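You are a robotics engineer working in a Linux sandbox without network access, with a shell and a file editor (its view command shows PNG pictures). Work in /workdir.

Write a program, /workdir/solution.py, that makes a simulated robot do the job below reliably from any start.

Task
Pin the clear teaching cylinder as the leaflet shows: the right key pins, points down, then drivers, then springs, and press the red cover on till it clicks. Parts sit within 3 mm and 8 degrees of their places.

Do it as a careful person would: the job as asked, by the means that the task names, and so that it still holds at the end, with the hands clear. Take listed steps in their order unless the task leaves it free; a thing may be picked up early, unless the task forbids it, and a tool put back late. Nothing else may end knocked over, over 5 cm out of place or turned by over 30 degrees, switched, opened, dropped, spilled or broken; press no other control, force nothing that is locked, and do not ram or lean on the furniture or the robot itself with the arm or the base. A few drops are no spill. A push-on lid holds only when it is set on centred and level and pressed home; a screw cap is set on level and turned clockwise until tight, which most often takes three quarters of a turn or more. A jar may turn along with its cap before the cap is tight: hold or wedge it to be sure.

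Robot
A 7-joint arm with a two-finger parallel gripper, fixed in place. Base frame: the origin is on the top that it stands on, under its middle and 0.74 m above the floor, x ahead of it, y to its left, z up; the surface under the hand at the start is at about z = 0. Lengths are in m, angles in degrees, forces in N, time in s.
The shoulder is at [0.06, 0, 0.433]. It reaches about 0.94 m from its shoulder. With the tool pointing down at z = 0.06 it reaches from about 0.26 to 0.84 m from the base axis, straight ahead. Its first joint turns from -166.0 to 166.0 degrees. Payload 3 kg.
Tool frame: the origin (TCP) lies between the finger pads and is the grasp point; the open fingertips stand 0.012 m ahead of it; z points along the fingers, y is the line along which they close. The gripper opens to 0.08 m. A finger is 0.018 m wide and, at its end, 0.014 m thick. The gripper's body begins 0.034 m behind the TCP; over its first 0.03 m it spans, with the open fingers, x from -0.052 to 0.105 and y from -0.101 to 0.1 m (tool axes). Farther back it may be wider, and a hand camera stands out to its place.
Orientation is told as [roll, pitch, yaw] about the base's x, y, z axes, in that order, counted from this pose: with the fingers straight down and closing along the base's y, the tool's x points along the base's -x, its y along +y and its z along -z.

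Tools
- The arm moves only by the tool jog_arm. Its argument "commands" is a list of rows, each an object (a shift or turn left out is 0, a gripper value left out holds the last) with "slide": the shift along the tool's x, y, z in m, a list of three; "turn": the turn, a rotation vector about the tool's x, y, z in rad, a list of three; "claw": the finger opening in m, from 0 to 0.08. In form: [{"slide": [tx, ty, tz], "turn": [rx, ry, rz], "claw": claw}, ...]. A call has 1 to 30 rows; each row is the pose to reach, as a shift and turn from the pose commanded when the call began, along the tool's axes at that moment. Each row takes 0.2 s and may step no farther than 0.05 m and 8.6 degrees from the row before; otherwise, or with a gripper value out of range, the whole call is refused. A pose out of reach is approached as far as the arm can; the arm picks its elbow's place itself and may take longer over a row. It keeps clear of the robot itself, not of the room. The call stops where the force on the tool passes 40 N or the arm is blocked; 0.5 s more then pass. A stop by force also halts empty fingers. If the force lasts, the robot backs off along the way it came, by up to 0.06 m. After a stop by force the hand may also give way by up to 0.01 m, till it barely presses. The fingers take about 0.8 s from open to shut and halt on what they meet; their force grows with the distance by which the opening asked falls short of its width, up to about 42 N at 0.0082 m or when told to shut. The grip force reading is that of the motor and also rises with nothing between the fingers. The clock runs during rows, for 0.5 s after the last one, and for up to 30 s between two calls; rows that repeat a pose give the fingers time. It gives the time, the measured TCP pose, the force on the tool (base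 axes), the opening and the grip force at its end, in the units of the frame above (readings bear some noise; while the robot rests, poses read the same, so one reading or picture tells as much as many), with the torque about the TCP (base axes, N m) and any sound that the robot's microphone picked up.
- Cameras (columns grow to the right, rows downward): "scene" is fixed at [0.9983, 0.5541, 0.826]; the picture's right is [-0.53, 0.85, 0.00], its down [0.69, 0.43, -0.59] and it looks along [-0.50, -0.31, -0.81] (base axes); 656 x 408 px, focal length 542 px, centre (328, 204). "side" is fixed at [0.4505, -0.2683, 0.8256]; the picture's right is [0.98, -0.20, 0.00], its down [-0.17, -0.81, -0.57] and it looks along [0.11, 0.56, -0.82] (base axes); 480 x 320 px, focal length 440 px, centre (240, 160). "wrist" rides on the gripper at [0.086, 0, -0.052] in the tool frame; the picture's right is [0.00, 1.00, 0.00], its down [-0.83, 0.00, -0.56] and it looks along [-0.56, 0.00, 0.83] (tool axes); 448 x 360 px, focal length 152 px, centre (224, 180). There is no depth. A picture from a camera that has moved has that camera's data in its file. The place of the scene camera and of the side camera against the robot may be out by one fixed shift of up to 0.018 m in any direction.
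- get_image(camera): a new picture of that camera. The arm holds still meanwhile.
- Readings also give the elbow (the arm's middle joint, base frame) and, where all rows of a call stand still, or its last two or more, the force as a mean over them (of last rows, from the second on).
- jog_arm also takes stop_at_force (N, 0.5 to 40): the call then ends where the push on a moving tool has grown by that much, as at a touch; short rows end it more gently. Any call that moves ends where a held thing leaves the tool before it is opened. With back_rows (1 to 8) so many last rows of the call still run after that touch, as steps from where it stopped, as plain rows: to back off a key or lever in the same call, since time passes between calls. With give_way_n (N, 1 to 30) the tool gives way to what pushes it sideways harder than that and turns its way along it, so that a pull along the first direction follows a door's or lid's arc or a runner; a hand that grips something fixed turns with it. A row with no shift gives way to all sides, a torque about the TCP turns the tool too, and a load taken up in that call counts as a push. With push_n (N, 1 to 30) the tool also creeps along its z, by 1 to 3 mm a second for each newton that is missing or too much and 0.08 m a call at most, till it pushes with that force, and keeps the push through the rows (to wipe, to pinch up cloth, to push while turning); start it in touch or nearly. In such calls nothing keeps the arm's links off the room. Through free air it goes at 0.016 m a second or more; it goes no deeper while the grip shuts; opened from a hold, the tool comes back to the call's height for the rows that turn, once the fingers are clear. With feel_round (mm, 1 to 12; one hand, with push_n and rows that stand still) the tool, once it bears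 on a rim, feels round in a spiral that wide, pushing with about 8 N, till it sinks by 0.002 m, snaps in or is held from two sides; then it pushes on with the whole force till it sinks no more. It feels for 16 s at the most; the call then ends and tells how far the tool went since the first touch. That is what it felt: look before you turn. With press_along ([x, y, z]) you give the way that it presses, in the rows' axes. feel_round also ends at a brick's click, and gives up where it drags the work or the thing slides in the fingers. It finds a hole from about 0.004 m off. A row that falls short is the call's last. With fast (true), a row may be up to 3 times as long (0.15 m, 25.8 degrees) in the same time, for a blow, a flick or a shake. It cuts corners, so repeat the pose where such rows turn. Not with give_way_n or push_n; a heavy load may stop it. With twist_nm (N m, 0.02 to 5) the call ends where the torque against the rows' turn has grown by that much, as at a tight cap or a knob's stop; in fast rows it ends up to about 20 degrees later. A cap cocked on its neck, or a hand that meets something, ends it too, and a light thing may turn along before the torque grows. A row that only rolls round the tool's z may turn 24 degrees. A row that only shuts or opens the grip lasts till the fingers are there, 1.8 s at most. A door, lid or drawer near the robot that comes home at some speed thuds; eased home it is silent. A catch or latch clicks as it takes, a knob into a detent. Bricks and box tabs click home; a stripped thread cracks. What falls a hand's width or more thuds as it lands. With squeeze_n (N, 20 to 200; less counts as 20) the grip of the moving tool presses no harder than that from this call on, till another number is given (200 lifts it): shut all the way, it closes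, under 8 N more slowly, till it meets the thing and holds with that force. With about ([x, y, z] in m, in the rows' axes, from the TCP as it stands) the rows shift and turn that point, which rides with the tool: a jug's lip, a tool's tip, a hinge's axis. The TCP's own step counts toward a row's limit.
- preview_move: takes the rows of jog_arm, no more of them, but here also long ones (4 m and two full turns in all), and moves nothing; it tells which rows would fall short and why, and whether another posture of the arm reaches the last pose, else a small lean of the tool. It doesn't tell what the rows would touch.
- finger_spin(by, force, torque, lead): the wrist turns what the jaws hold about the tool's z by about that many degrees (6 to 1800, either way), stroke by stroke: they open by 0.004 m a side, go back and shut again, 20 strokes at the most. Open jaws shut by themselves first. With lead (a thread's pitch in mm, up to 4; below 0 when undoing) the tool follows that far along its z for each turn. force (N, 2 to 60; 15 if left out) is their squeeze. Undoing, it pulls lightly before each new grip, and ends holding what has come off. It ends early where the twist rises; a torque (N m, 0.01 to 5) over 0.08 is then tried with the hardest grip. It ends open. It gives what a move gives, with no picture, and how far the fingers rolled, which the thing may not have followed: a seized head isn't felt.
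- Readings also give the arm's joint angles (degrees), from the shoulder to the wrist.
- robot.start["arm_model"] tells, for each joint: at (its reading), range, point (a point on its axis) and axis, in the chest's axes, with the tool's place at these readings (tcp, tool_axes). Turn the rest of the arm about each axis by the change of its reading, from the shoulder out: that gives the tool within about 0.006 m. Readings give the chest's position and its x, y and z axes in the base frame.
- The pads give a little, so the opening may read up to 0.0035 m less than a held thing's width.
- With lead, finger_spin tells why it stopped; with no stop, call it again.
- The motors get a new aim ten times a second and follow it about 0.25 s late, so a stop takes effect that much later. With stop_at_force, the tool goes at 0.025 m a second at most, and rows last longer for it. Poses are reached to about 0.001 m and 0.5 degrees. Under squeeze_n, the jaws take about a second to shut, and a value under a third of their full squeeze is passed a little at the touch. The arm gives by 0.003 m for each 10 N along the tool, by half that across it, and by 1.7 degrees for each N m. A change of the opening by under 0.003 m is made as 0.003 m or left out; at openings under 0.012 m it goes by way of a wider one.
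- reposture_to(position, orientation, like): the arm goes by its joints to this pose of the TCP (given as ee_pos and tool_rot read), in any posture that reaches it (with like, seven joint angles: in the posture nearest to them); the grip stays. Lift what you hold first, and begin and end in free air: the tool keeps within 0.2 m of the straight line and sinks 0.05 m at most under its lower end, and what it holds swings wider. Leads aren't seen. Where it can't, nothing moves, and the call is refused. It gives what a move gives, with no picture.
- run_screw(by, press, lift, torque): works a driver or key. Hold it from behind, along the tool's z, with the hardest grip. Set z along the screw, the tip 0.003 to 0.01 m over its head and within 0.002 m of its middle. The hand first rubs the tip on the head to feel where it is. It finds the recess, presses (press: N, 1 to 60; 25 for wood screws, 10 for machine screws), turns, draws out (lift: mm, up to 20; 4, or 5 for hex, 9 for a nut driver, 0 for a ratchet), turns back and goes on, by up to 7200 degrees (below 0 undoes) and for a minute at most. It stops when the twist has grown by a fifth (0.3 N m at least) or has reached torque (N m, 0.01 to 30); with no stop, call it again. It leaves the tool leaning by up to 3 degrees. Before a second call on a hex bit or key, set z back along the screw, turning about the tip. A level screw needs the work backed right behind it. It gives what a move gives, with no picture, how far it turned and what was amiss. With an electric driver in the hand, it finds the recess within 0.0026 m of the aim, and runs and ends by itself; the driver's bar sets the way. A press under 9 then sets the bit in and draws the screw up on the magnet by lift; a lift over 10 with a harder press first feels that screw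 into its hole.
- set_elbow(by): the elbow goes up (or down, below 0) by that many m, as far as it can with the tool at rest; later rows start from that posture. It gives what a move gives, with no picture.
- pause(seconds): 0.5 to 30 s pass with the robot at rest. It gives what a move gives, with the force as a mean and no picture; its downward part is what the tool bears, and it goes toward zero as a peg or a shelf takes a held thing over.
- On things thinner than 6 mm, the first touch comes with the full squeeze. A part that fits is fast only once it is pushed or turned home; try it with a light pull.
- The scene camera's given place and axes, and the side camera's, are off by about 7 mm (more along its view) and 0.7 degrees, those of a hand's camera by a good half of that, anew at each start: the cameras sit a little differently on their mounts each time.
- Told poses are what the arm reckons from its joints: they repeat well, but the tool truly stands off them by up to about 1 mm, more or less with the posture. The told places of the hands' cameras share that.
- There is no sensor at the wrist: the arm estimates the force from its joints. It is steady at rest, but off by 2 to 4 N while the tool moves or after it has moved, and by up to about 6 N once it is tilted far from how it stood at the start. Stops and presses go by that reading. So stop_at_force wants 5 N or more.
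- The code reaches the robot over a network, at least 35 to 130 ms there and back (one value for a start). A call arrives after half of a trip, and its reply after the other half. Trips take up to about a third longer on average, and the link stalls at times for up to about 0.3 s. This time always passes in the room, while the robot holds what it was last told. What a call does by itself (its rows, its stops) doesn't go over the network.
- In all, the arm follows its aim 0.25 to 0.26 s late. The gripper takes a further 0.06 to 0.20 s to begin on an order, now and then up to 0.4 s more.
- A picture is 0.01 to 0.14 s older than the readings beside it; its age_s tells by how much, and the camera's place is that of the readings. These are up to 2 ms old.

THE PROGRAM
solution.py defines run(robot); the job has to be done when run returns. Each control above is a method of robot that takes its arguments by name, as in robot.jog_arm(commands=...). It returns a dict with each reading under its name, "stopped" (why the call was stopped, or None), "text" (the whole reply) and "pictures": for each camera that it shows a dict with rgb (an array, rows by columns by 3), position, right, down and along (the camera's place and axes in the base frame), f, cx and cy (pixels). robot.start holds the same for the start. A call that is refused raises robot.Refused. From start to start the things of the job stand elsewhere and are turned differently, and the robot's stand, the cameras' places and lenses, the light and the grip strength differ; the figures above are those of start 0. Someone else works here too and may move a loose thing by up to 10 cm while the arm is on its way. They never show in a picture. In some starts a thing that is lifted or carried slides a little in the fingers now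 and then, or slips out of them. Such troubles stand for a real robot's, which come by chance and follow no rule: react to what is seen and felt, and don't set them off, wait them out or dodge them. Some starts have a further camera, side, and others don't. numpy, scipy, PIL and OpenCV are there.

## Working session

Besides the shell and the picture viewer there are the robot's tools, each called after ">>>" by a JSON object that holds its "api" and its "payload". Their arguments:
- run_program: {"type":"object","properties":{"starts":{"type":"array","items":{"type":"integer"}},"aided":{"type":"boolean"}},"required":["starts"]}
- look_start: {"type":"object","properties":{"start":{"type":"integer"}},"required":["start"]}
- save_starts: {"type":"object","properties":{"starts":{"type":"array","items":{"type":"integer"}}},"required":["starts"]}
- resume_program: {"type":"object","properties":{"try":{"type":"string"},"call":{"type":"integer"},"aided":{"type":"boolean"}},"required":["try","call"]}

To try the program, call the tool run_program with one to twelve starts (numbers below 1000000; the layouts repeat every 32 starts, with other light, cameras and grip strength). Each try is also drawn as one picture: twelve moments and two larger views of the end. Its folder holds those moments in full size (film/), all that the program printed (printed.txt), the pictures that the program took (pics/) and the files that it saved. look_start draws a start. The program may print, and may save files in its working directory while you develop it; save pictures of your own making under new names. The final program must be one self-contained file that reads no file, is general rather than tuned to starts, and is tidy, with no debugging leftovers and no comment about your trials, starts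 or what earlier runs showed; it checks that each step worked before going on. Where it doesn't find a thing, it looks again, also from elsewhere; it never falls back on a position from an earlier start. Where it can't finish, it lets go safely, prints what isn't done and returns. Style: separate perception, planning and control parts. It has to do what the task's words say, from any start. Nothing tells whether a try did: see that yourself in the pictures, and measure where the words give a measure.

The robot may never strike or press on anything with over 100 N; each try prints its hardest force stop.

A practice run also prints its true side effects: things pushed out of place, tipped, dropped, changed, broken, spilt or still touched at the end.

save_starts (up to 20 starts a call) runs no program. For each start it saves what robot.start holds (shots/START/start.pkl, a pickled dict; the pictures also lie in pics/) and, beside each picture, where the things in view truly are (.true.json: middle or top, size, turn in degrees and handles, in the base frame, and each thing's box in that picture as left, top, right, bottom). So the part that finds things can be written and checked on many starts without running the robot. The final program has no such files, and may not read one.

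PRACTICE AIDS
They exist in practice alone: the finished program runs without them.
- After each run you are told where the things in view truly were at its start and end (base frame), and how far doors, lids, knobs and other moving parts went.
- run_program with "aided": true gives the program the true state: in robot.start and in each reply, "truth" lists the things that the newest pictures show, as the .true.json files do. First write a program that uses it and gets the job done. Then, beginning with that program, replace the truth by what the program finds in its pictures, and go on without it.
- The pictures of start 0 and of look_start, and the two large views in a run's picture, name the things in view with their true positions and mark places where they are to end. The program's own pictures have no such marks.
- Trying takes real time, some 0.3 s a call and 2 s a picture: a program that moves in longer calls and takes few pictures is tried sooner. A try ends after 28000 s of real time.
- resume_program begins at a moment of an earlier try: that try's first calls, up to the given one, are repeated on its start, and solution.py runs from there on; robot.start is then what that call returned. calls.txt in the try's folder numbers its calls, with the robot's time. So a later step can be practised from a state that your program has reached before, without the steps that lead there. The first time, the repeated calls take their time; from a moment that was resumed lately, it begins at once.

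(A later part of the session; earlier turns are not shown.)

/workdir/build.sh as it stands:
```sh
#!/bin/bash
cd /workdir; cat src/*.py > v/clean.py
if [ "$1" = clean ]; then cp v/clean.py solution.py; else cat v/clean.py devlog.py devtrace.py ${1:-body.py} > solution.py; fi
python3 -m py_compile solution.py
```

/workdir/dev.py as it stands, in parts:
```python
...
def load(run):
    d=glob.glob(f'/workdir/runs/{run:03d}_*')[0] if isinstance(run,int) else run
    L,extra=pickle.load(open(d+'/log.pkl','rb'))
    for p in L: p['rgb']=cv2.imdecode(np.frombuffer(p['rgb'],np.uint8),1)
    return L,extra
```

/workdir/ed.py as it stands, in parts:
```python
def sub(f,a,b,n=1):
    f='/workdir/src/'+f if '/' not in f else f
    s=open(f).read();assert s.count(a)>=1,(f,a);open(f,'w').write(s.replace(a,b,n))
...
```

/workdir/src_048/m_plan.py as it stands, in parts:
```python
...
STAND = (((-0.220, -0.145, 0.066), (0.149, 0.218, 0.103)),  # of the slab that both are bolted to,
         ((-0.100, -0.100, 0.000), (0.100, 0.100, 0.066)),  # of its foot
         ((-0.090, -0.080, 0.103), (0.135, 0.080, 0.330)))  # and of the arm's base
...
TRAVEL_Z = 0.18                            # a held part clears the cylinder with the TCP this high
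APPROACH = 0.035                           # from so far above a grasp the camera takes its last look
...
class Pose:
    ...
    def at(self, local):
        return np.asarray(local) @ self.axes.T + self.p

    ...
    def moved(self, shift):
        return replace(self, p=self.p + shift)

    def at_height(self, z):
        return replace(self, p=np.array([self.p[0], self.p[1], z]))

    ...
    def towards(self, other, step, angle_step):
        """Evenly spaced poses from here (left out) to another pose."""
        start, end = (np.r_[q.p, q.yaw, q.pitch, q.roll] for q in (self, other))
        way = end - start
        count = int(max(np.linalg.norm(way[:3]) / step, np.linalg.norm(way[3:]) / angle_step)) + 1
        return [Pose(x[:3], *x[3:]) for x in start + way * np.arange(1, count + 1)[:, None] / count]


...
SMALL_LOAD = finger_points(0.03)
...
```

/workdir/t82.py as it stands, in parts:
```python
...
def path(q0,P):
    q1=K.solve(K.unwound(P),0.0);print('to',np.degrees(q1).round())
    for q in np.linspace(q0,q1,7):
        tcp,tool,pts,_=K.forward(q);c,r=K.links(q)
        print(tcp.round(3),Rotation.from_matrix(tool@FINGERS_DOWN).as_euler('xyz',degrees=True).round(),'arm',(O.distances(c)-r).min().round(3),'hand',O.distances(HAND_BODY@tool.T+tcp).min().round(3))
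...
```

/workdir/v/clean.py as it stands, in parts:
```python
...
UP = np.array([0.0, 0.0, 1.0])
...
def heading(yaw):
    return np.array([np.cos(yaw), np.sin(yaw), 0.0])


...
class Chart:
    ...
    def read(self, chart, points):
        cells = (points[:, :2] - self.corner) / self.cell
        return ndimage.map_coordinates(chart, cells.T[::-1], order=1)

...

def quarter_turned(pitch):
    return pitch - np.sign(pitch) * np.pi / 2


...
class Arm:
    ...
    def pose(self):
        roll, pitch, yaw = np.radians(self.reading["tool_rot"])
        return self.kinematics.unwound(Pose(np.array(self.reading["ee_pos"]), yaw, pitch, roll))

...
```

View /workdir/runs/048_start29/film.png

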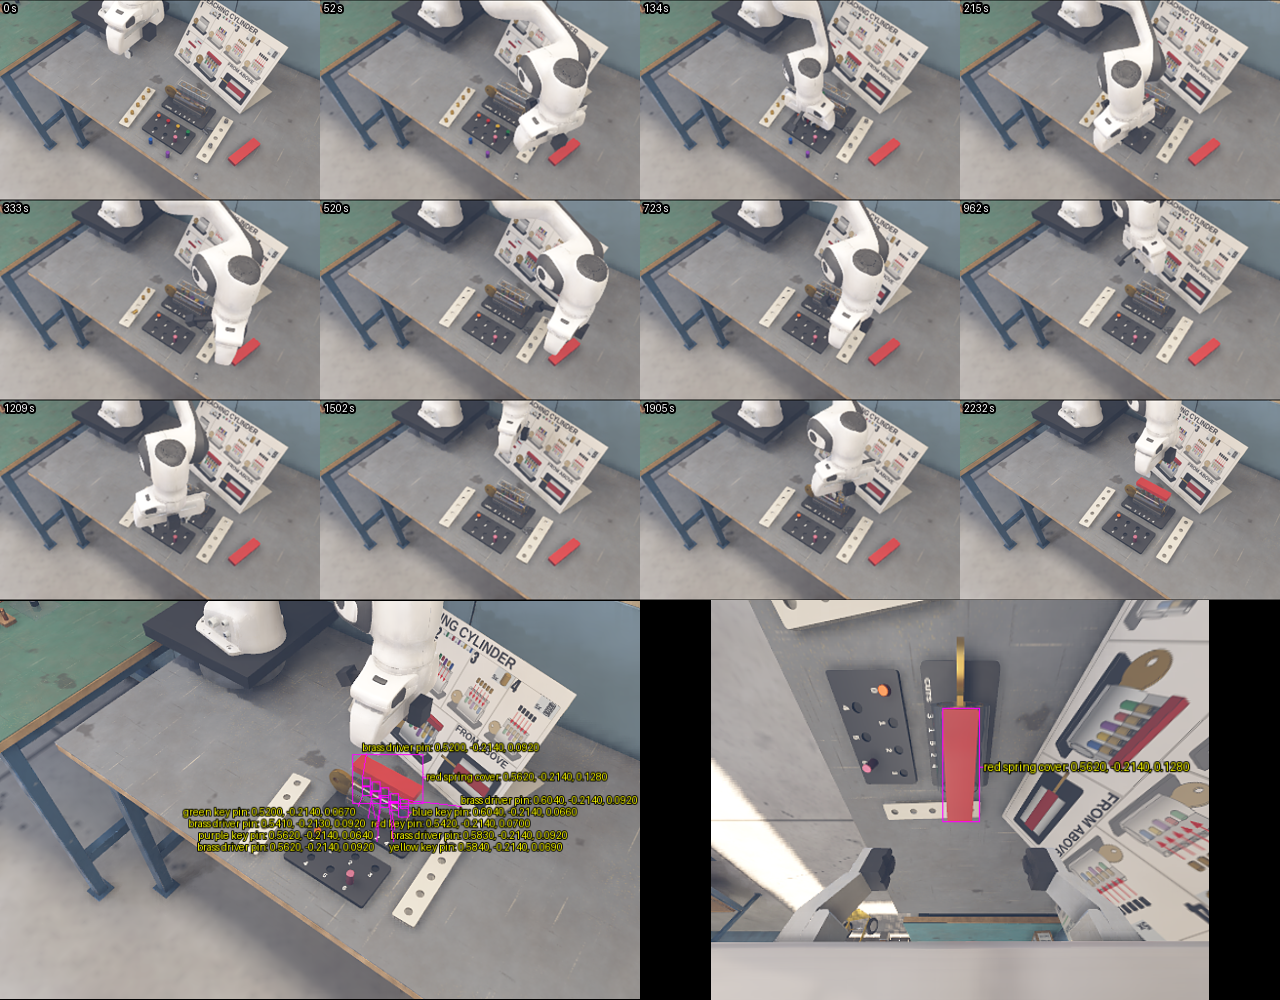

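```bash
cd /workdir; for s in 22 23 24 25 26 27 28 29 30 31; do echo -n "$s: "; tail -1 runs/048_start$s/calls.txt; done; cat src/b_view.py src/f_parts.py
```

```text
22: 509 876.9 s jog_arm
23: 485 875.3 s jog_arm
24: 481 962.8 s jog_arm
25: 354 589.6 s jog_arm
26: 356 568.0 s jog_arm
27: 598 1329.4 s jog_arm
28: 390 679.7 s jog_arm
29: 988 2231.8 s jog_arm
30: 401 671.6 s jog_arm
31: 354 547.4 s jog_arm
# =============================================================================
# Perception
# =============================================================================

def read_pixels(image, pixels):
    """An image's values at fractional pixels; zero outside it."""
    pixels = np.atleast_2d(np.clip(pixels, -10, 1e4)).astype(np.float32)
    rows = pixels.reshape(-1, *pixels.shape[-2:])
    values = cv2.remap(image, rows[..., 0], rows[..., 1], cv2.INTER_LINEAR)
    return values.reshape(pixels.shape[:-1] + image.shape[2:])


class View:
    """A picture with its camera.  `mount` corrects the told place and axes."""

    def __init__(self, picture, mount=None, hidden=None):
        self.rgb = np.ascontiguousarray(picture["rgb"], dtype=np.float32)
        u, _, vt = np.linalg.svd(np.array([picture[k] for k in ("right", "down", "along")]).T)
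        self.told = np.array(picture["position"], float), u @ vt
        self.f = picture["f"]
        self.centre = np.array([picture["cx"], picture["cy"]]) - 0.5
        self.free = np.ones(self.rgb.shape[:2], np.float32)
        if hidden is not None:
            self.free[hidden] = 0.0
        self.set_mount(np.zeros(6) if mount is None else mount)

    def set_mount(self, mount):
        origin, axes = self.told
        self.origin = origin + axes @ mount[:3]
        self.axes = axes @ Rotation.from_rotvec(mount[3:]).as_matrix()

    def project(self, points):
        local = (np.asarray(points) - self.origin) @ self.axes
        return local[..., :2] / np.maximum(local[..., 2:], 1e-4) * self.f + self.centre

    def rays(self, pixels):
        xy = (np.asarray(pixels, float) - self.centre) / self.f
        return np.concatenate([xy, np.ones_like(xy[..., :1])], -1) @ self.axes.T

    def on_level(self, pixels, z):
        rays = self.rays(pixels)
        return self.origin + rays * (z - self.origin[2]) / np.minimum(rays[..., 2:], -1e-3)

    def scale(self, point):
        """Pixels for each metre at a point."""
        return self.f / max((point - self.origin) @ self.axes[:, 2], 1e-3)

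    def sample(self, image, points):
        """The values of a picture-sized array where the points appear; zero outside."""
        return read_pixels(image, self.project(points))

    def sees(self, points):
        return self.sample(self.free, points) > 0.99

    def hide(self, points):
        """Mask the part of the picture that a convex thing with these corners takes up."""
        depths = (points - self.origin) @ self.axes[:, 2] - 0.01
        cuts = [a + (b - a) * da / (da - db)
                for (a, da), (b, db) in itertools.combinations(zip(points, depths), 2) if da * db < 0]
        corners = np.array(list(points[depths > 0]) + cuts)
        if len(corners) > 2:
            cv2.fillConvexPoly(self.free, cv2.convexHull(np.round(self.project(corners)).astype(np.int32)), 0.0)

    @property
    def white(self):
        return self.rgb.min(2)

    @property
    def grey(self):
        return self.rgb.mean(2)

    @property
    def brass(self):
        return self.rgb @ np.array([0.7, 0.3, -1.0], np.float32)

    @cached_property
    def tint(self):
        """Colour as a plane vector: its direction is the hue, its length the saturation."""
        tint = self.rgb @ np.float32([[1, 0], [-0.5, 0.866], [-0.5, -0.866]])
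        grey = self.grey
        levels, sample = grey[self.free > 0][::5], tint[self.free > 0][::5]
        bands = np.array_split(np.argsort(levels), 6)[:5]
        for channel in (0, 1):  # most things are grey: take off the cast that they have at each brightness
            tint[..., channel] -= np.interp(grey, [np.median(levels[band]) for band in bands],
                                            [np.median(sample[band, channel]) for band in bands])
        return tint / (self.rgb.max(2, keepdims=True) + 10)

    @cached_property
    def wire(self):
        """High where thin dark and bright lines lie close together, as in a spring."""
        tone, disc = np.log(self.grey + 10), cv2.getStructuringElement(cv2.MORPH_ELLIPSE, (5, 5))
        lines = cv2.morphologyEx(tone, cv2.MORPH_CLOSE, disc) - cv2.morphologyEx(tone, cv2.MORPH_OPEN, disc)
        grain = np.median(lines[self.free > 0])
        return np.tanh(np.maximum(blur(lines, 0.6) - grain, 0) / (0.06 + 2.5 * grain))

    def evidence(self, kind):
        """From 0 to 1, how much each pixel looks like a part of that kind."""
        if kind == "spring":
            return self.wire
        along, across = np.moveaxis(self.tint @ turn("z", np.radians(HUE[kind]))[:2, :2], 2, 0)
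        return np.tanh(np.maximum(along - 0.7 * np.abs(across), 0) / 0.3).astype(np.float32)


def blur(image, sigma):
    return cv2.GaussianBlur(image, (0, 0), sigma)


class Chart:
    """A square patch of a level plane, on which pictures are laid out as seen from above."""

    def __init__(self, centre, half, cell):
        self.cell = cell
        self.corner = np.asarray(centre[:2]) - half
        steps = np.arange(int(2 * half / cell) + 1) * cell
        self.x, self.y = np.meshgrid(self.corner[0] + steps, self.corner[1] + steps)

    def points(self, z):
        return np.stack([self.x, self.y, np.full_like(self.x, z)], -1)

    def lay_out(self, view, image, z):
        return view.sample(image, self.points(z))

    def read(self, chart, points):
        cells = (points[:, :2] - self.corner) / self.cell
        return ndimage.map_coordinates(chart, cells.T[::-1], order=1)

    def mean_over(self, chart, local, yaw):
        """At each cell, the chart's mean over a pattern of points turned by yaw."""
        cells = np.round((local @ turn("z", yaw).T)[:, :2] / self.cell).astype(int)
        reach = np.abs(cells).max()
        kernel = np.zeros((2 * reach + 1, 2 * reach + 1), np.float32)
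        np.add.at(kernel, (cells[:, 1] + reach, cells[:, 0] + reach), 1.0 / len(cells))
        return cv2.filter2D(chart, -1, kernel, borderType=cv2.BORDER_CONSTANT)

    def best_places(self, score_at, yaws, count, apart):
        """The best (score, place) pairs, no two of them nearer than `apart`."""
        best = np.full(self.x.shape, -np.inf, np.float32)
        best_yaw = np.zeros_like(best)
        for yaw in yaws:
            score = score_at(yaw)
            best_yaw[score > best] = yaw
            best = np.maximum(best, score)
        places = []
        for _ in range(count):
            i = np.unravel_index(best.argmax(), best.shape)
            places.append((float(best[i]), Flat(self.x[i], self.y[i], float(best_yaw[i]))))
            best[np.hypot(self.x - self.x[i], self.y - self.y[i]) < apart] = -np.inf
        return places


def rectangle_rim(size, spacing, corner=0.002):
    """Points along a rectangle's sides, and the outward normals there."""
    points, normals = [], []
    for axis, sign in itertools.product((0, 1), (-1, 1)):
        reach = size[1 - axis] / 2 - corner
        for along in np.linspace(-reach, reach, max(3, int(2 * reach / spacing))):
            point, normal = np.zeros(3), np.zeros(3)
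            point[axis], point[1 - axis], normal[axis] = sign * size[axis] / 2, along, sign
            points.append(point)
            normals.append(normal)
    return np.array(points), np.array(normals)


def ridge_offsets(profiles, step, width, reach):
    """Offset and strength of the brightest line that crosses each profile."""
    sigma = width / step
    return peak_offsets(-ndimage.gaussian_filter1d(profiles, sigma, axis=1, order=2) * sigma ** 2,
                        step, reach)


def peak_offsets(response, step, reach):
    """Offset from the middle and height of each row's peak; no height if it has none."""
    middle, span = response.shape[1] // 2, int(round(reach / step))
    index = response[:, middle - span:middle + span + 1].argmax(1) + middle - span
    before, peak, after = (response[np.arange(len(index)), index + k] for k in (-1, 0, 1))
    fine = np.clip(0.5 * (before - after) / np.minimum(before - 2 * peak + after, -1e-6), -1, 1)
    return (index - middle + fine) * step, np.where((peak >= before) & (peak >= after), peak, 0.0)


@dataclass
class Marks:
    """Pixels at which the lines of a model were found, with the lines' normals."""
    local: np.ndarray
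    pixels: np.ndarray
    normals: np.ndarray

    @staticmethod
    def found(view, local, points, normals, tangents, offsets, good):
        along = view.project(points + 1e-4 * tangents) - view.project(points)
        across = unit(np.stack([along[:, 1], -along[:, 0]], 1) + 1e-12)
        pixels = view.project(points + offsets[:, None] * normals)
        return Marks(local[good], pixels[good], across[good])

    def misses(self, view, points):
        return ((view.project(points) - self.pixels) * self.normals).sum(1)


def robust_fit(residuals, start, scale=0.3):
    return least_squares(residuals, start, loss="cauchy", f_scale=scale, x_scale=1e-3, max_nfev=60).x


def outline(view, solid, corners, spacing):
    """Points of a convex thing (its own frame) on its outline in a view, and the normals there."""
    pixels = view.project(solid.at(corners))
    hull = cv2.convexHull(pixels.astype(np.float32), returnPoints=False)[:, 0]
    sides = pixels[np.roll(hull, -1)] - pixels[hull]
    ends = np.r_[0, np.cumsum(np.linalg.norm(sides, axis=1))]
    along = np.interp(np.linspace(0, ends[-1], int(np.clip(ends[-1] / spacing, 24, 300)), endpoint=False),
                      ends, np.arange(len(ends)))
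    side, share = along.astype(int), (along % 1)[:, None]
    return (corners[hull[side]] * (1 - share) + corners[np.roll(hull, -1)[side]] * share,
            unit(sides[side, ::-1] * [1, -1] + 1e-12))


def mark_outline(view, image, solid, corners, reach):
    """Find where an image falls off across a thing's outline; also how many points were in sight."""
    step = 0.25
    local, normals = outline(view, solid, corners, 2.0)
    pixels = view.project(solid.at(local))
    lines = pixels[:, None] + np.arange(-reach - 2, reach + 2.1, step)[None, :, None] * normals[:, None]
    falls = -ndimage.gaussian_filter1d(read_pixels(image, lines), 0.7 / step, axis=1, order=1) / step
    offsets, strength = peak_offsets(falls, step, reach)
    seen = (read_pixels(view.free, lines) > 0.99).all(1)
    good = seen & (strength > 4.0)
    return Marks(local[good], (pixels + offsets[:, None] * normals)[good], normals[good]), seen.sum()


def fit_outline(views, stages, guess, corners, leeway):
    """A convex thing near a guess, and by how many pixels each point of its outline is missed.

    The guess may be off by about `leeway` along and about its axes.  Each stage gives the
    views' images, how far from the outline to search in them, and the size of a fair miss.
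    """
    def misses(x):
        solid = guess.changed(x * leeway)
        return np.concatenate([m.misses(view, solid.at(m.local)) for view, (m, _) in zip(views, found)])

    x = np.zeros(6)
    for images, reach, scale in stages:
        found = [mark_outline(view, image, guess.changed(x * leeway), corners, reach)
                 for view, image in zip(views, images)]
        if sum(len(marks.local) for marks, _ in found) < 20:
            return guess, np.array([np.inf])
        for _ in range(3):
            weights = 1 / np.hypot(1, misses(x) / scale)
            x = least_squares(lambda x: np.r_[weights * misses(x), x], x).x
    unmarked = sum(seen - len(marks.local) for marks, seen in found)
    return guess.changed(x * leeway), np.r_[np.abs(misses(x)), [np.inf] * unmarked]


def hand_view(picture, pose, gap, mount):
    """A view from the hand camera, placed by the tool's pose, with the palm and the fingers masked."""
    def seated(origin, axes):
        return dict(picture, position=origin, right=axes[:, 0], down=axes[:, 1], along=axes[:, 2])

    bare = View(seated(CAMERA_PLACE, CAMERA_AXES), mount)
    hidden = np.zeros(bare.free.shape, np.uint8)
    hidden[int(bare.project([0.022, 0.0, -0.032])[1]):] = 1
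    for side in (-1, 1):
        for part in (FINGER[:, 2] > -0.0091, FINGER[:, 2] < -0.0089):
            corners = bare.project((FINGER[part] + [0, gap / 2, 0]) * [1, side, 1])
            cv2.fillConvexPoly(hidden, cv2.convexHull(np.round(corners).astype(np.int32)), 1)
    margin = 5 if mount.any() else 15
    return View(seated(pose.at(CAMERA_PLACE), pose.axes @ CAMERA_AXES), mount,
                cv2.dilate(hidden, np.ones((margin, margin), np.uint8)) > 0)


# ---- Pins and springs -----------------------------------------------------------

LEANING = [np.cos(rise) * way + np.sin(rise) * UP for rise in np.radians([25, 50]) for way in CIRCLE[::2]]
YELLOW = 72         # a brass part with more yellowness is taken for the yellow key pin
SURE_SPRING = 0.47  # empty sockets and stains score less than that as springs


def hide_fixtures(view, bench):
    """Mask the cylinder, the leaflet and the cover, through and past which no part is seen."""
    cylinder = bench.cylinder
    view.hide(cylinder.at(grid((-0.063, 0.063), (-0.014, 0.014), (0.05, TOP_Z + 0.001))))
    for centre, disc, offset in (
            (BARREL_CENTRE, CIRCLE[::3, ::-1] * (BARREL_RADIUS + 0.003), [BARREL_LENGTH / 2, 0, 0]),
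            (BOW_CENTRE, CIRCLE[::3, [0, 2, 1]] * (BOW_RADIUS + 0.004), [0, 0.005, 0])):
        view.hide(cylinder.at(centre + np.r_[disc + offset, disc - offset]))
    if bench.leaflet:
        view.hide(leaflet_corners(bench.leaflet, 0.01))
    if bench.cover:
        view.hide(bench.cover.at(COVER_CORNERS * [1.04, 1.15, 1.2]))
    return view


def is_foot_hidden(view, part, bench):
    """Whether a board stands between a camera and the foot of a part on the bare table."""
    ground = part.centre * [1, 1, 0]
    sight = view.origin - ground
    edge = ground + sight * BOARD_Z / sight[2] + RADIUS * unit(sight * [1, 1, 0])
    return any(place.covers(edge, size) and not place.covers(ground, size) for place, size in bench.boards)


def weighted_quantile(values, weights, share):
    order = np.argsort(values, 0)
    sums = np.cumsum(np.take_along_axis(weights, order, 0), 0)
    index = np.take_along_axis(order, (sums < share * sums[-1]).sum(0)[None], 0)
    return np.take_along_axis(values, index, 0)[0] * (sums[-1] > 0)


def search_spots(views, images, chart, heights, floor, count):
    """Places at which the images show a patch of a part's size from most sides."""
    scores = []
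    for points in map(chart.points, heights):
        weights = np.array([view.sees(points) / ((points - view.origin) ** 2).sum(2) ** 2 for view in views])
        agreed = weighted_quantile(np.array([v.sample(i, points) for v, i in zip(views, images)]), weights, 0.35)
        scores.append(chart.mean_over(agreed, np.r_[0.002 * CIRCLE, 0.0045 * CIRCLE], 0.0)
                      - chart.mean_over(agreed, 0.016 * CIRCLE, 0.0))
    spots = chart.best_places(lambda yaw: np.max(scores, 0), [0.0], count, 0.014)
    return [place.at([0, 0, 0.012]) for score, place in spots if score > floor]


def nearest_views(views, point, count):
    seeing = [view for view in views if view.sees(point + 0.005 * np.r_[CIRCLE[::6], [UP]]).all()]
    return sorted(seeing, key=lambda view: np.linalg.norm(view.origin - point))[:count]


def colour_at(views, points):
    """The hue in degrees and the saturation of the strongest colour at some points, glare left out."""
    tints = np.concatenate([view.sample(view.tint, points) for view in views])
    brightness = np.concatenate([view.sample(view.rgb, points).max(1) * view.sees(points) for view in views])
    weights = (tints ** 2).sum(1) * np.where(brightness < 240, brightness, brightness / 50)
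    x, y = (weighted_quantile(column, weights, 0.5) for column in tints.T)
    return np.degrees(np.arctan2(y, x)), np.hypot(x, y)


def matches(view, image, part, shifts):
    """For each shift of a part, by how much an image is higher inside its outline than round it."""
    sunk = BOARD_Z - SOCKET_Z if part.is_in_socket else 0.0
    local, normals = outline(view, part.solid, part.corners(sunk), 2.5)
    pixels = view.project(part.solid.at(local) + shifts[:, None])
    band = max(1.0, 0.0013 * view.scale(part.centre))
    depths = np.array([-2.6, -1.4, -0.6, 0.6, 1.4, 2.6])[:, None, None, None] * band
    values = read_pixels(image, pixels + depths * normals)
    seen = read_pixels(view.free, pixels + 0.6 * band * normals) > 0.99
    return ((values[:3].mean(0) - values[3:].mean(0)) * seen).sum(1) / np.maximum(seen.sum(1), len(local) / 2)


class PartFitter:
    """Fits a part of one kind to some views."""

    def __init__(self, views, kind):
        self.views, self.images = views, [view.evidence(kind) for view in views]

    def best_shift(self, part, shifts, steepness=0):
        weights = np.array([view.scale(part.centre) * unit(view.origin - part.centre)[2] ** steepness
                            for view in self.views])
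        scores = [matches(view, image, part, shifts) for view, image in zip(self.views, self.images)]
        scores = weights @ scores / weights.sum()
        return replace(part.moved(shifts[scores.argmax()]), score=float(scores.max()))

    def slide(self, parts, reach, step):
        """The best fit among the given parts, each shifted on its level; one that leans, in height too."""
        steps = np.arange(-reach, reach + step / 2, step)
        return max((self.best_shift(part, grid(steps, steps, [-step, 0.0, step] if part.leans else [0.0]))
                    for part in parts), key=lambda fit: fit.score)

    def refine(self, part, reach):
        """The best fit near a part that is known to stand, to lie or to lean."""
        for step, swing in ((0.001, 8.0), (0.0004, 3.0), (0.00015, 1.5)):
            swings = [0.0] if part.stands else np.radians([-swing, 0.0, swing])
            turned = [part.swung(*angles) for angles in itertools.product(swings, [0.0] if part.lies else swings)]
            part = self.slide(turned, reach, step)
            reach = 1.5 * step
        return part

    def from_above(self, part):
        """A part's score in the steepest views: these tell its posture, for its sides mirror the table."""
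        return self.best_shift(part, grid(*[(-0.001, 0, 0.001)] * 2, [0.0]), steepness=6).score

    def settle(self, kind, spot, bench, least=0.0):
        """The best fit near a spot: standing, unless lying or leaning scores better, and over `least`."""
        fits = []
        for axes in ([UP], CIRCLE[:12], LEANING):
            part = self.slide([bench.resting(Part(kind, spot, axis)) for axis in axes], 0.008, 0.002)
            fits.append(self.refine(part if axes is LEANING else bench.resting(part), 0.002))
        standing, lying, leaning = map(self.from_above, fits)
        if leaning > max(1.3 * standing, 1.1 * lying, least) and 0.25 < fits[2].axis[2] < 0.82:
            return fits[2]
        return fits[1] if lying > max(1.1 * standing, least) else fits[0]


def point_first(views, part):
    """A lying key pin, turned so that its point is where the best side view shows it."""
    if part.kind not in KEY_PINS or not part.lies:
        return part
    view = max(views, key=lambda v: v.scale(part.centre) * unit(v.origin - part.centre)[2] ** 2)
    images, leeway = [100 * view.evidence(part.kind)], np.array([0.0007, 0.002, 0.002, 0.05, 0.01, 0.001])
    this, other = (np.minimum(fit_outline([view], ((images, 3, 1.0), (images, 1.5, 0.4)),
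                                          way.solid, way.corners(), leeway)[1], 1.5).mean()
                   for way in (part, part.reversed()))
    return replace(part if this <= other else part.reversed(), is_doubtful=abs(this - other) < 0.08)


def colour_of(views, part):
    return colour_at(views, part.head - np.linspace(0.001, 0.012, 5)[:, None] * part.axis)


def nearest_kind(hue):
    return min(HUE, key=lambda kind: abs(wrap(HUE[kind] - hue, 360)))


def fit_pin(views, spot, bench):
    """The coloured pin or the driver at a spot; None if there is none."""
    kind = nearest_kind(colour_at(views, spot + np.linspace(-0.004, 0.026, 9)[:, None] * UP)[0])
    for _ in range(2):
        part = PartFitter(views, kind).settle(kind, spot, bench)
        hue, saturation = colour_of(views, part)
        kind, spot = nearest_kind(hue), part.centre
        if kind == part.kind:
            break
    if part.score < 0.2 or saturation < 0.22:
        return None
    if kind == "red" and bench.cover and bench.cover.flat.covers(part.centre, COVER_SIZE + 0.03):
        part.score *= 0.4  # it may be a corner of the cover
    if kind in ("yellow", "driver"):  # alike in hue, but the key pin is brighter and longer
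        fitter = PartFitter(views, kind)
        pin, driver = (fitter.refine(bench.resting(replace(part, kind=k)), 0.003) for k in ("yellow", "driver"))
        yellowness = hue + 50 * saturation + 100 * (pin.score / driver.score - 1)
        part = replace(pin if yellowness > YELLOW else driver, yellowness=yellowness)
    return replace(point_first(views, part), is_doubtful=False)


def fit_spring(views, spot, bench):
    part = PartFitter(views, "spring").settle("spring", spot, bench)
    if any(place.covers(part.centre, size) for place, size in bench.dark_boards) or part.leans:
        part.score *= 0.75  # printed figures and empty sockets look like these, too
    return part if part.score > 0.22 and colour_of(views, part)[1] < 0.3 else None


def find_parts(views, bench, centre, half):
    """The pins and springs that some views show in a patch of the table."""
    chart, parts = Chart(centre, half, 0.002), []
    colours, wires = [np.linalg.norm(view.tint, axis=2) for view in views], [view.wire for view in views]
    for fit, spots in ((fit_pin, search_spots(views, colours, chart, (0.011, 0.021, 0.031), 0.06, 30)),
                       (fit_spring, search_spots(views, wires, chart, (0.011, 0.019), 0.12, 40))):
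        for spot in spots:
            near = nearest_views(views, spot, 6)
            if len(near) >= min(2, len(views)) and not any(part.covers(spot) for part in parts):
                part = fit(near, spot, bench)
                if part and not any(other.covers(part.centre) for other in parts):
                    parts.append(part)
    return parts


def name_brass(parts, bench, has_yellow):
    """Make the labels agree with the count: five drivers and, while it is out, one yellow key pin."""
    def likeness(part):
        return part.yellowness - 100 * any(old.kind == "driver" and old.covers(part.centre) for old in bench.parts)

    brass = sorted((part for part in parts if part.kind in ("yellow", "driver")), key=likeness, reverse=True)
    for part in brass:
        is_yellow = has_yellow and part is brass[0] and (len(brass) > 5 or likeness(part) > YELLOW)
        part.kind = "yellow" if is_yellow else "driver"
        if part.stands:
            part.centre = bench.resting(part).centre


def rank_springs(parts, bench):
    """The springs among new parts, and those listed before that they don't show, the likeliest first."""
    earlier = [replace(part, score=min(part.score, SURE_SPRING)) for part in bench.parts]
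    springs = []
    for part in sorted(parts + earlier, key=lambda part: -part.score):
        if part.kind == "spring" and not any(spring.covers(part.centre) for spring in springs):
            springs.append(part)
    return springs


def refit_part(views, part, bench):
    """A part's exact place from near views, the last of them the nearest; None if it isn't there."""
    fitter, nearest = PartFitter(views, part.kind), PartFitter(views[-1:], part.kind)
    fit = fitter.refine(part, 0.005)
    if len(views) > 1 and part.kind != "spring":  # a spring is too faint from above to tell its posture
        other = fitter.settle(part.kind, part.centre, bench, least=0.3)  # glare on a top lowers all scores
        if part.leans or fitter.from_above(other) > 1.15 * fitter.from_above(fit):
            fit = other
    if len(views) > 1 and fit.is_in_socket:  # a part that fell may stand beside one
        beside = fitter.refine(fit.moved((RIM_Z - SOCKET_Z) * UP), 0.008)
        fit = beside if beside.score > fit.score + 0.045 else fit
    near_fit = nearest.refine(fit, 0.003)
    if near_fit.score < (0.35 if part.kind == "spring" else 0.12):
        return None
    if part.kind == "spring" or np.linalg.norm(near_fit.centre - fit.centre) > 0.0025:
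        fit = near_fit
    if is_foot_hidden(views[-1], part, bench):  # then the nearest view can't tell how far off the part is
        away = unit((part.centre - views[-1].origin) * [1, 1, 0])
        fit = fit.moved(away * ((PartFitter(views[:1], part.kind).refine(part, 0.002).centre - fit.centre) @ away))
    return point_first(views, replace(fit, score=max(part.score, near_fit.score)))


def shows_in_chamber(view, kind, index, cylinder):
    """Whether a part is seen through the cylinder's clear wall.  A spring also hides its driver's top."""
    def evidence(kind, depths=(0.0,)):
        head, face = seated(kind, index, cylinder).head, np.r_[0.002 * CIRCLE[::4], 0.004 * CIRCLE[::2]]
        return np.mean([view.sample(view.evidence(kind), head - depth * UP + face) for depth in depths])

    if kind == "spring":
        return evidence("spring", (0.0, 0.005, 0.010, 0.015)) - evidence("driver") > 0.42
    return evidence(kind) > 0.32
```

```bash
cd /workdir; cat > t113.py <<'E'
import sys,glob,json,os
run=sys.argv[1]
calls=[l.split() for l in open(f'runs/{run}/calls.txt') if l[0].isdigit()]
imgs=[c for c in calls if c[3]=='get_image']
pics=sorted(p for p in glob.glob(f'runs/{run}/pics/*_wrist.json') if not p.endswith('000_wrist.json'))
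pics.sort(key=lambda p:int(os.path.basename(p).split('_')[0]))
print(len(imgs),len(pics))
out=[]
for c,p in zip(imgs,pics):
    j=json.load(open(p));pos=j['position']
    if float(c[1])>float(sys.argv[2]) and pos[2]<0.2: out.append('%s@%s(%d %d %d)'%(os.path.basename(p).split('_')[0],c[1].split('.')[0],*[v*1e3 for v in pos]))
print(' '.join(out))
E
python3 t113.py 048_start29 300; cat runs/048_start29/pics/004_wrist.json
```

```text
239 239
212@302(311 -339 112) 259@383(293 -287 112) 281@416(406 -337 156) 294@436(581 -318 142) 300@443(582 -317 142) 309@454(288 -235 112) 332@490(631 -426 86) 356@524(623 -317 113) 375@550(656 -254 124) 428@661(349 -481 115) 438@686(310 -336 114) 446@708(624 -358 113) 455@730(297 -328 113) 463@752(622 -316 113) 472@773(292 -288 113) 480@794(287 -235 113) 491@826(491 -243 160) 501@852(621 -288 113) 511@876(505 -365 159) 549@968(476 -365 74) 559@993(316 -378 113) 567@1013(309 -336 112) 576@1034(625 -358 112) 584@1055(291 -286 113) 593@1077(624 -317 113) 601@1097(623 -288 113) 609@1116(639 -273 124) 619@1156(624 -414 112) 658@1267(316 -376 114) 667@1287(309 -335 113) 675@1309(292 -289 113) 683@1334(624 -359 113) 692@1356(298 -329 113) 701@1386(469 -364 73) 710@1411(623 -318 113) 719@1432(622 -287 112) 728@1457(524 -370 74) 736@1478(623 -414 111) 773@1570(306 -418 134) 782@1594(624 -318 113) 790@1616(657 -254 123) 798@1654(623 -288 113) 807@1693(287 -235 113) 815@1730(293 -287 113) 823@1768(298 -328 113) 832@1807(683 -185 149) 873@1914(614 -282 146) 889@1945(286 -246 144) 897@1954(283 -250 145) 909@1972(582 -317 141) 914@1979(580 -317 142) 923@1991(629 -260 145) 967@2082(339 -377 90) 975@2090(334 -376 77) 992@2117(288 -306 145) 1004@2136(602 -318 143) 1009@2143(602 -318 142) 1015@2173(732 -231 99) 1020@2181(720 -197 110) 1025@2190(771 -305 104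) 1035@2206(476 -213 197) 1037@2211(475 -214 191)
{"position": [0.4821, -0.1863, 0.3522], "right": [0.4037, 0.9149, -0.0025], "down": [0.7559, -0.3321, 0.5641], "along": [0.5153, -0.2296, -0.8257], "f": 152.4, "cx": 224.0, "cy": 180.0, "age_s": 0.034}
```

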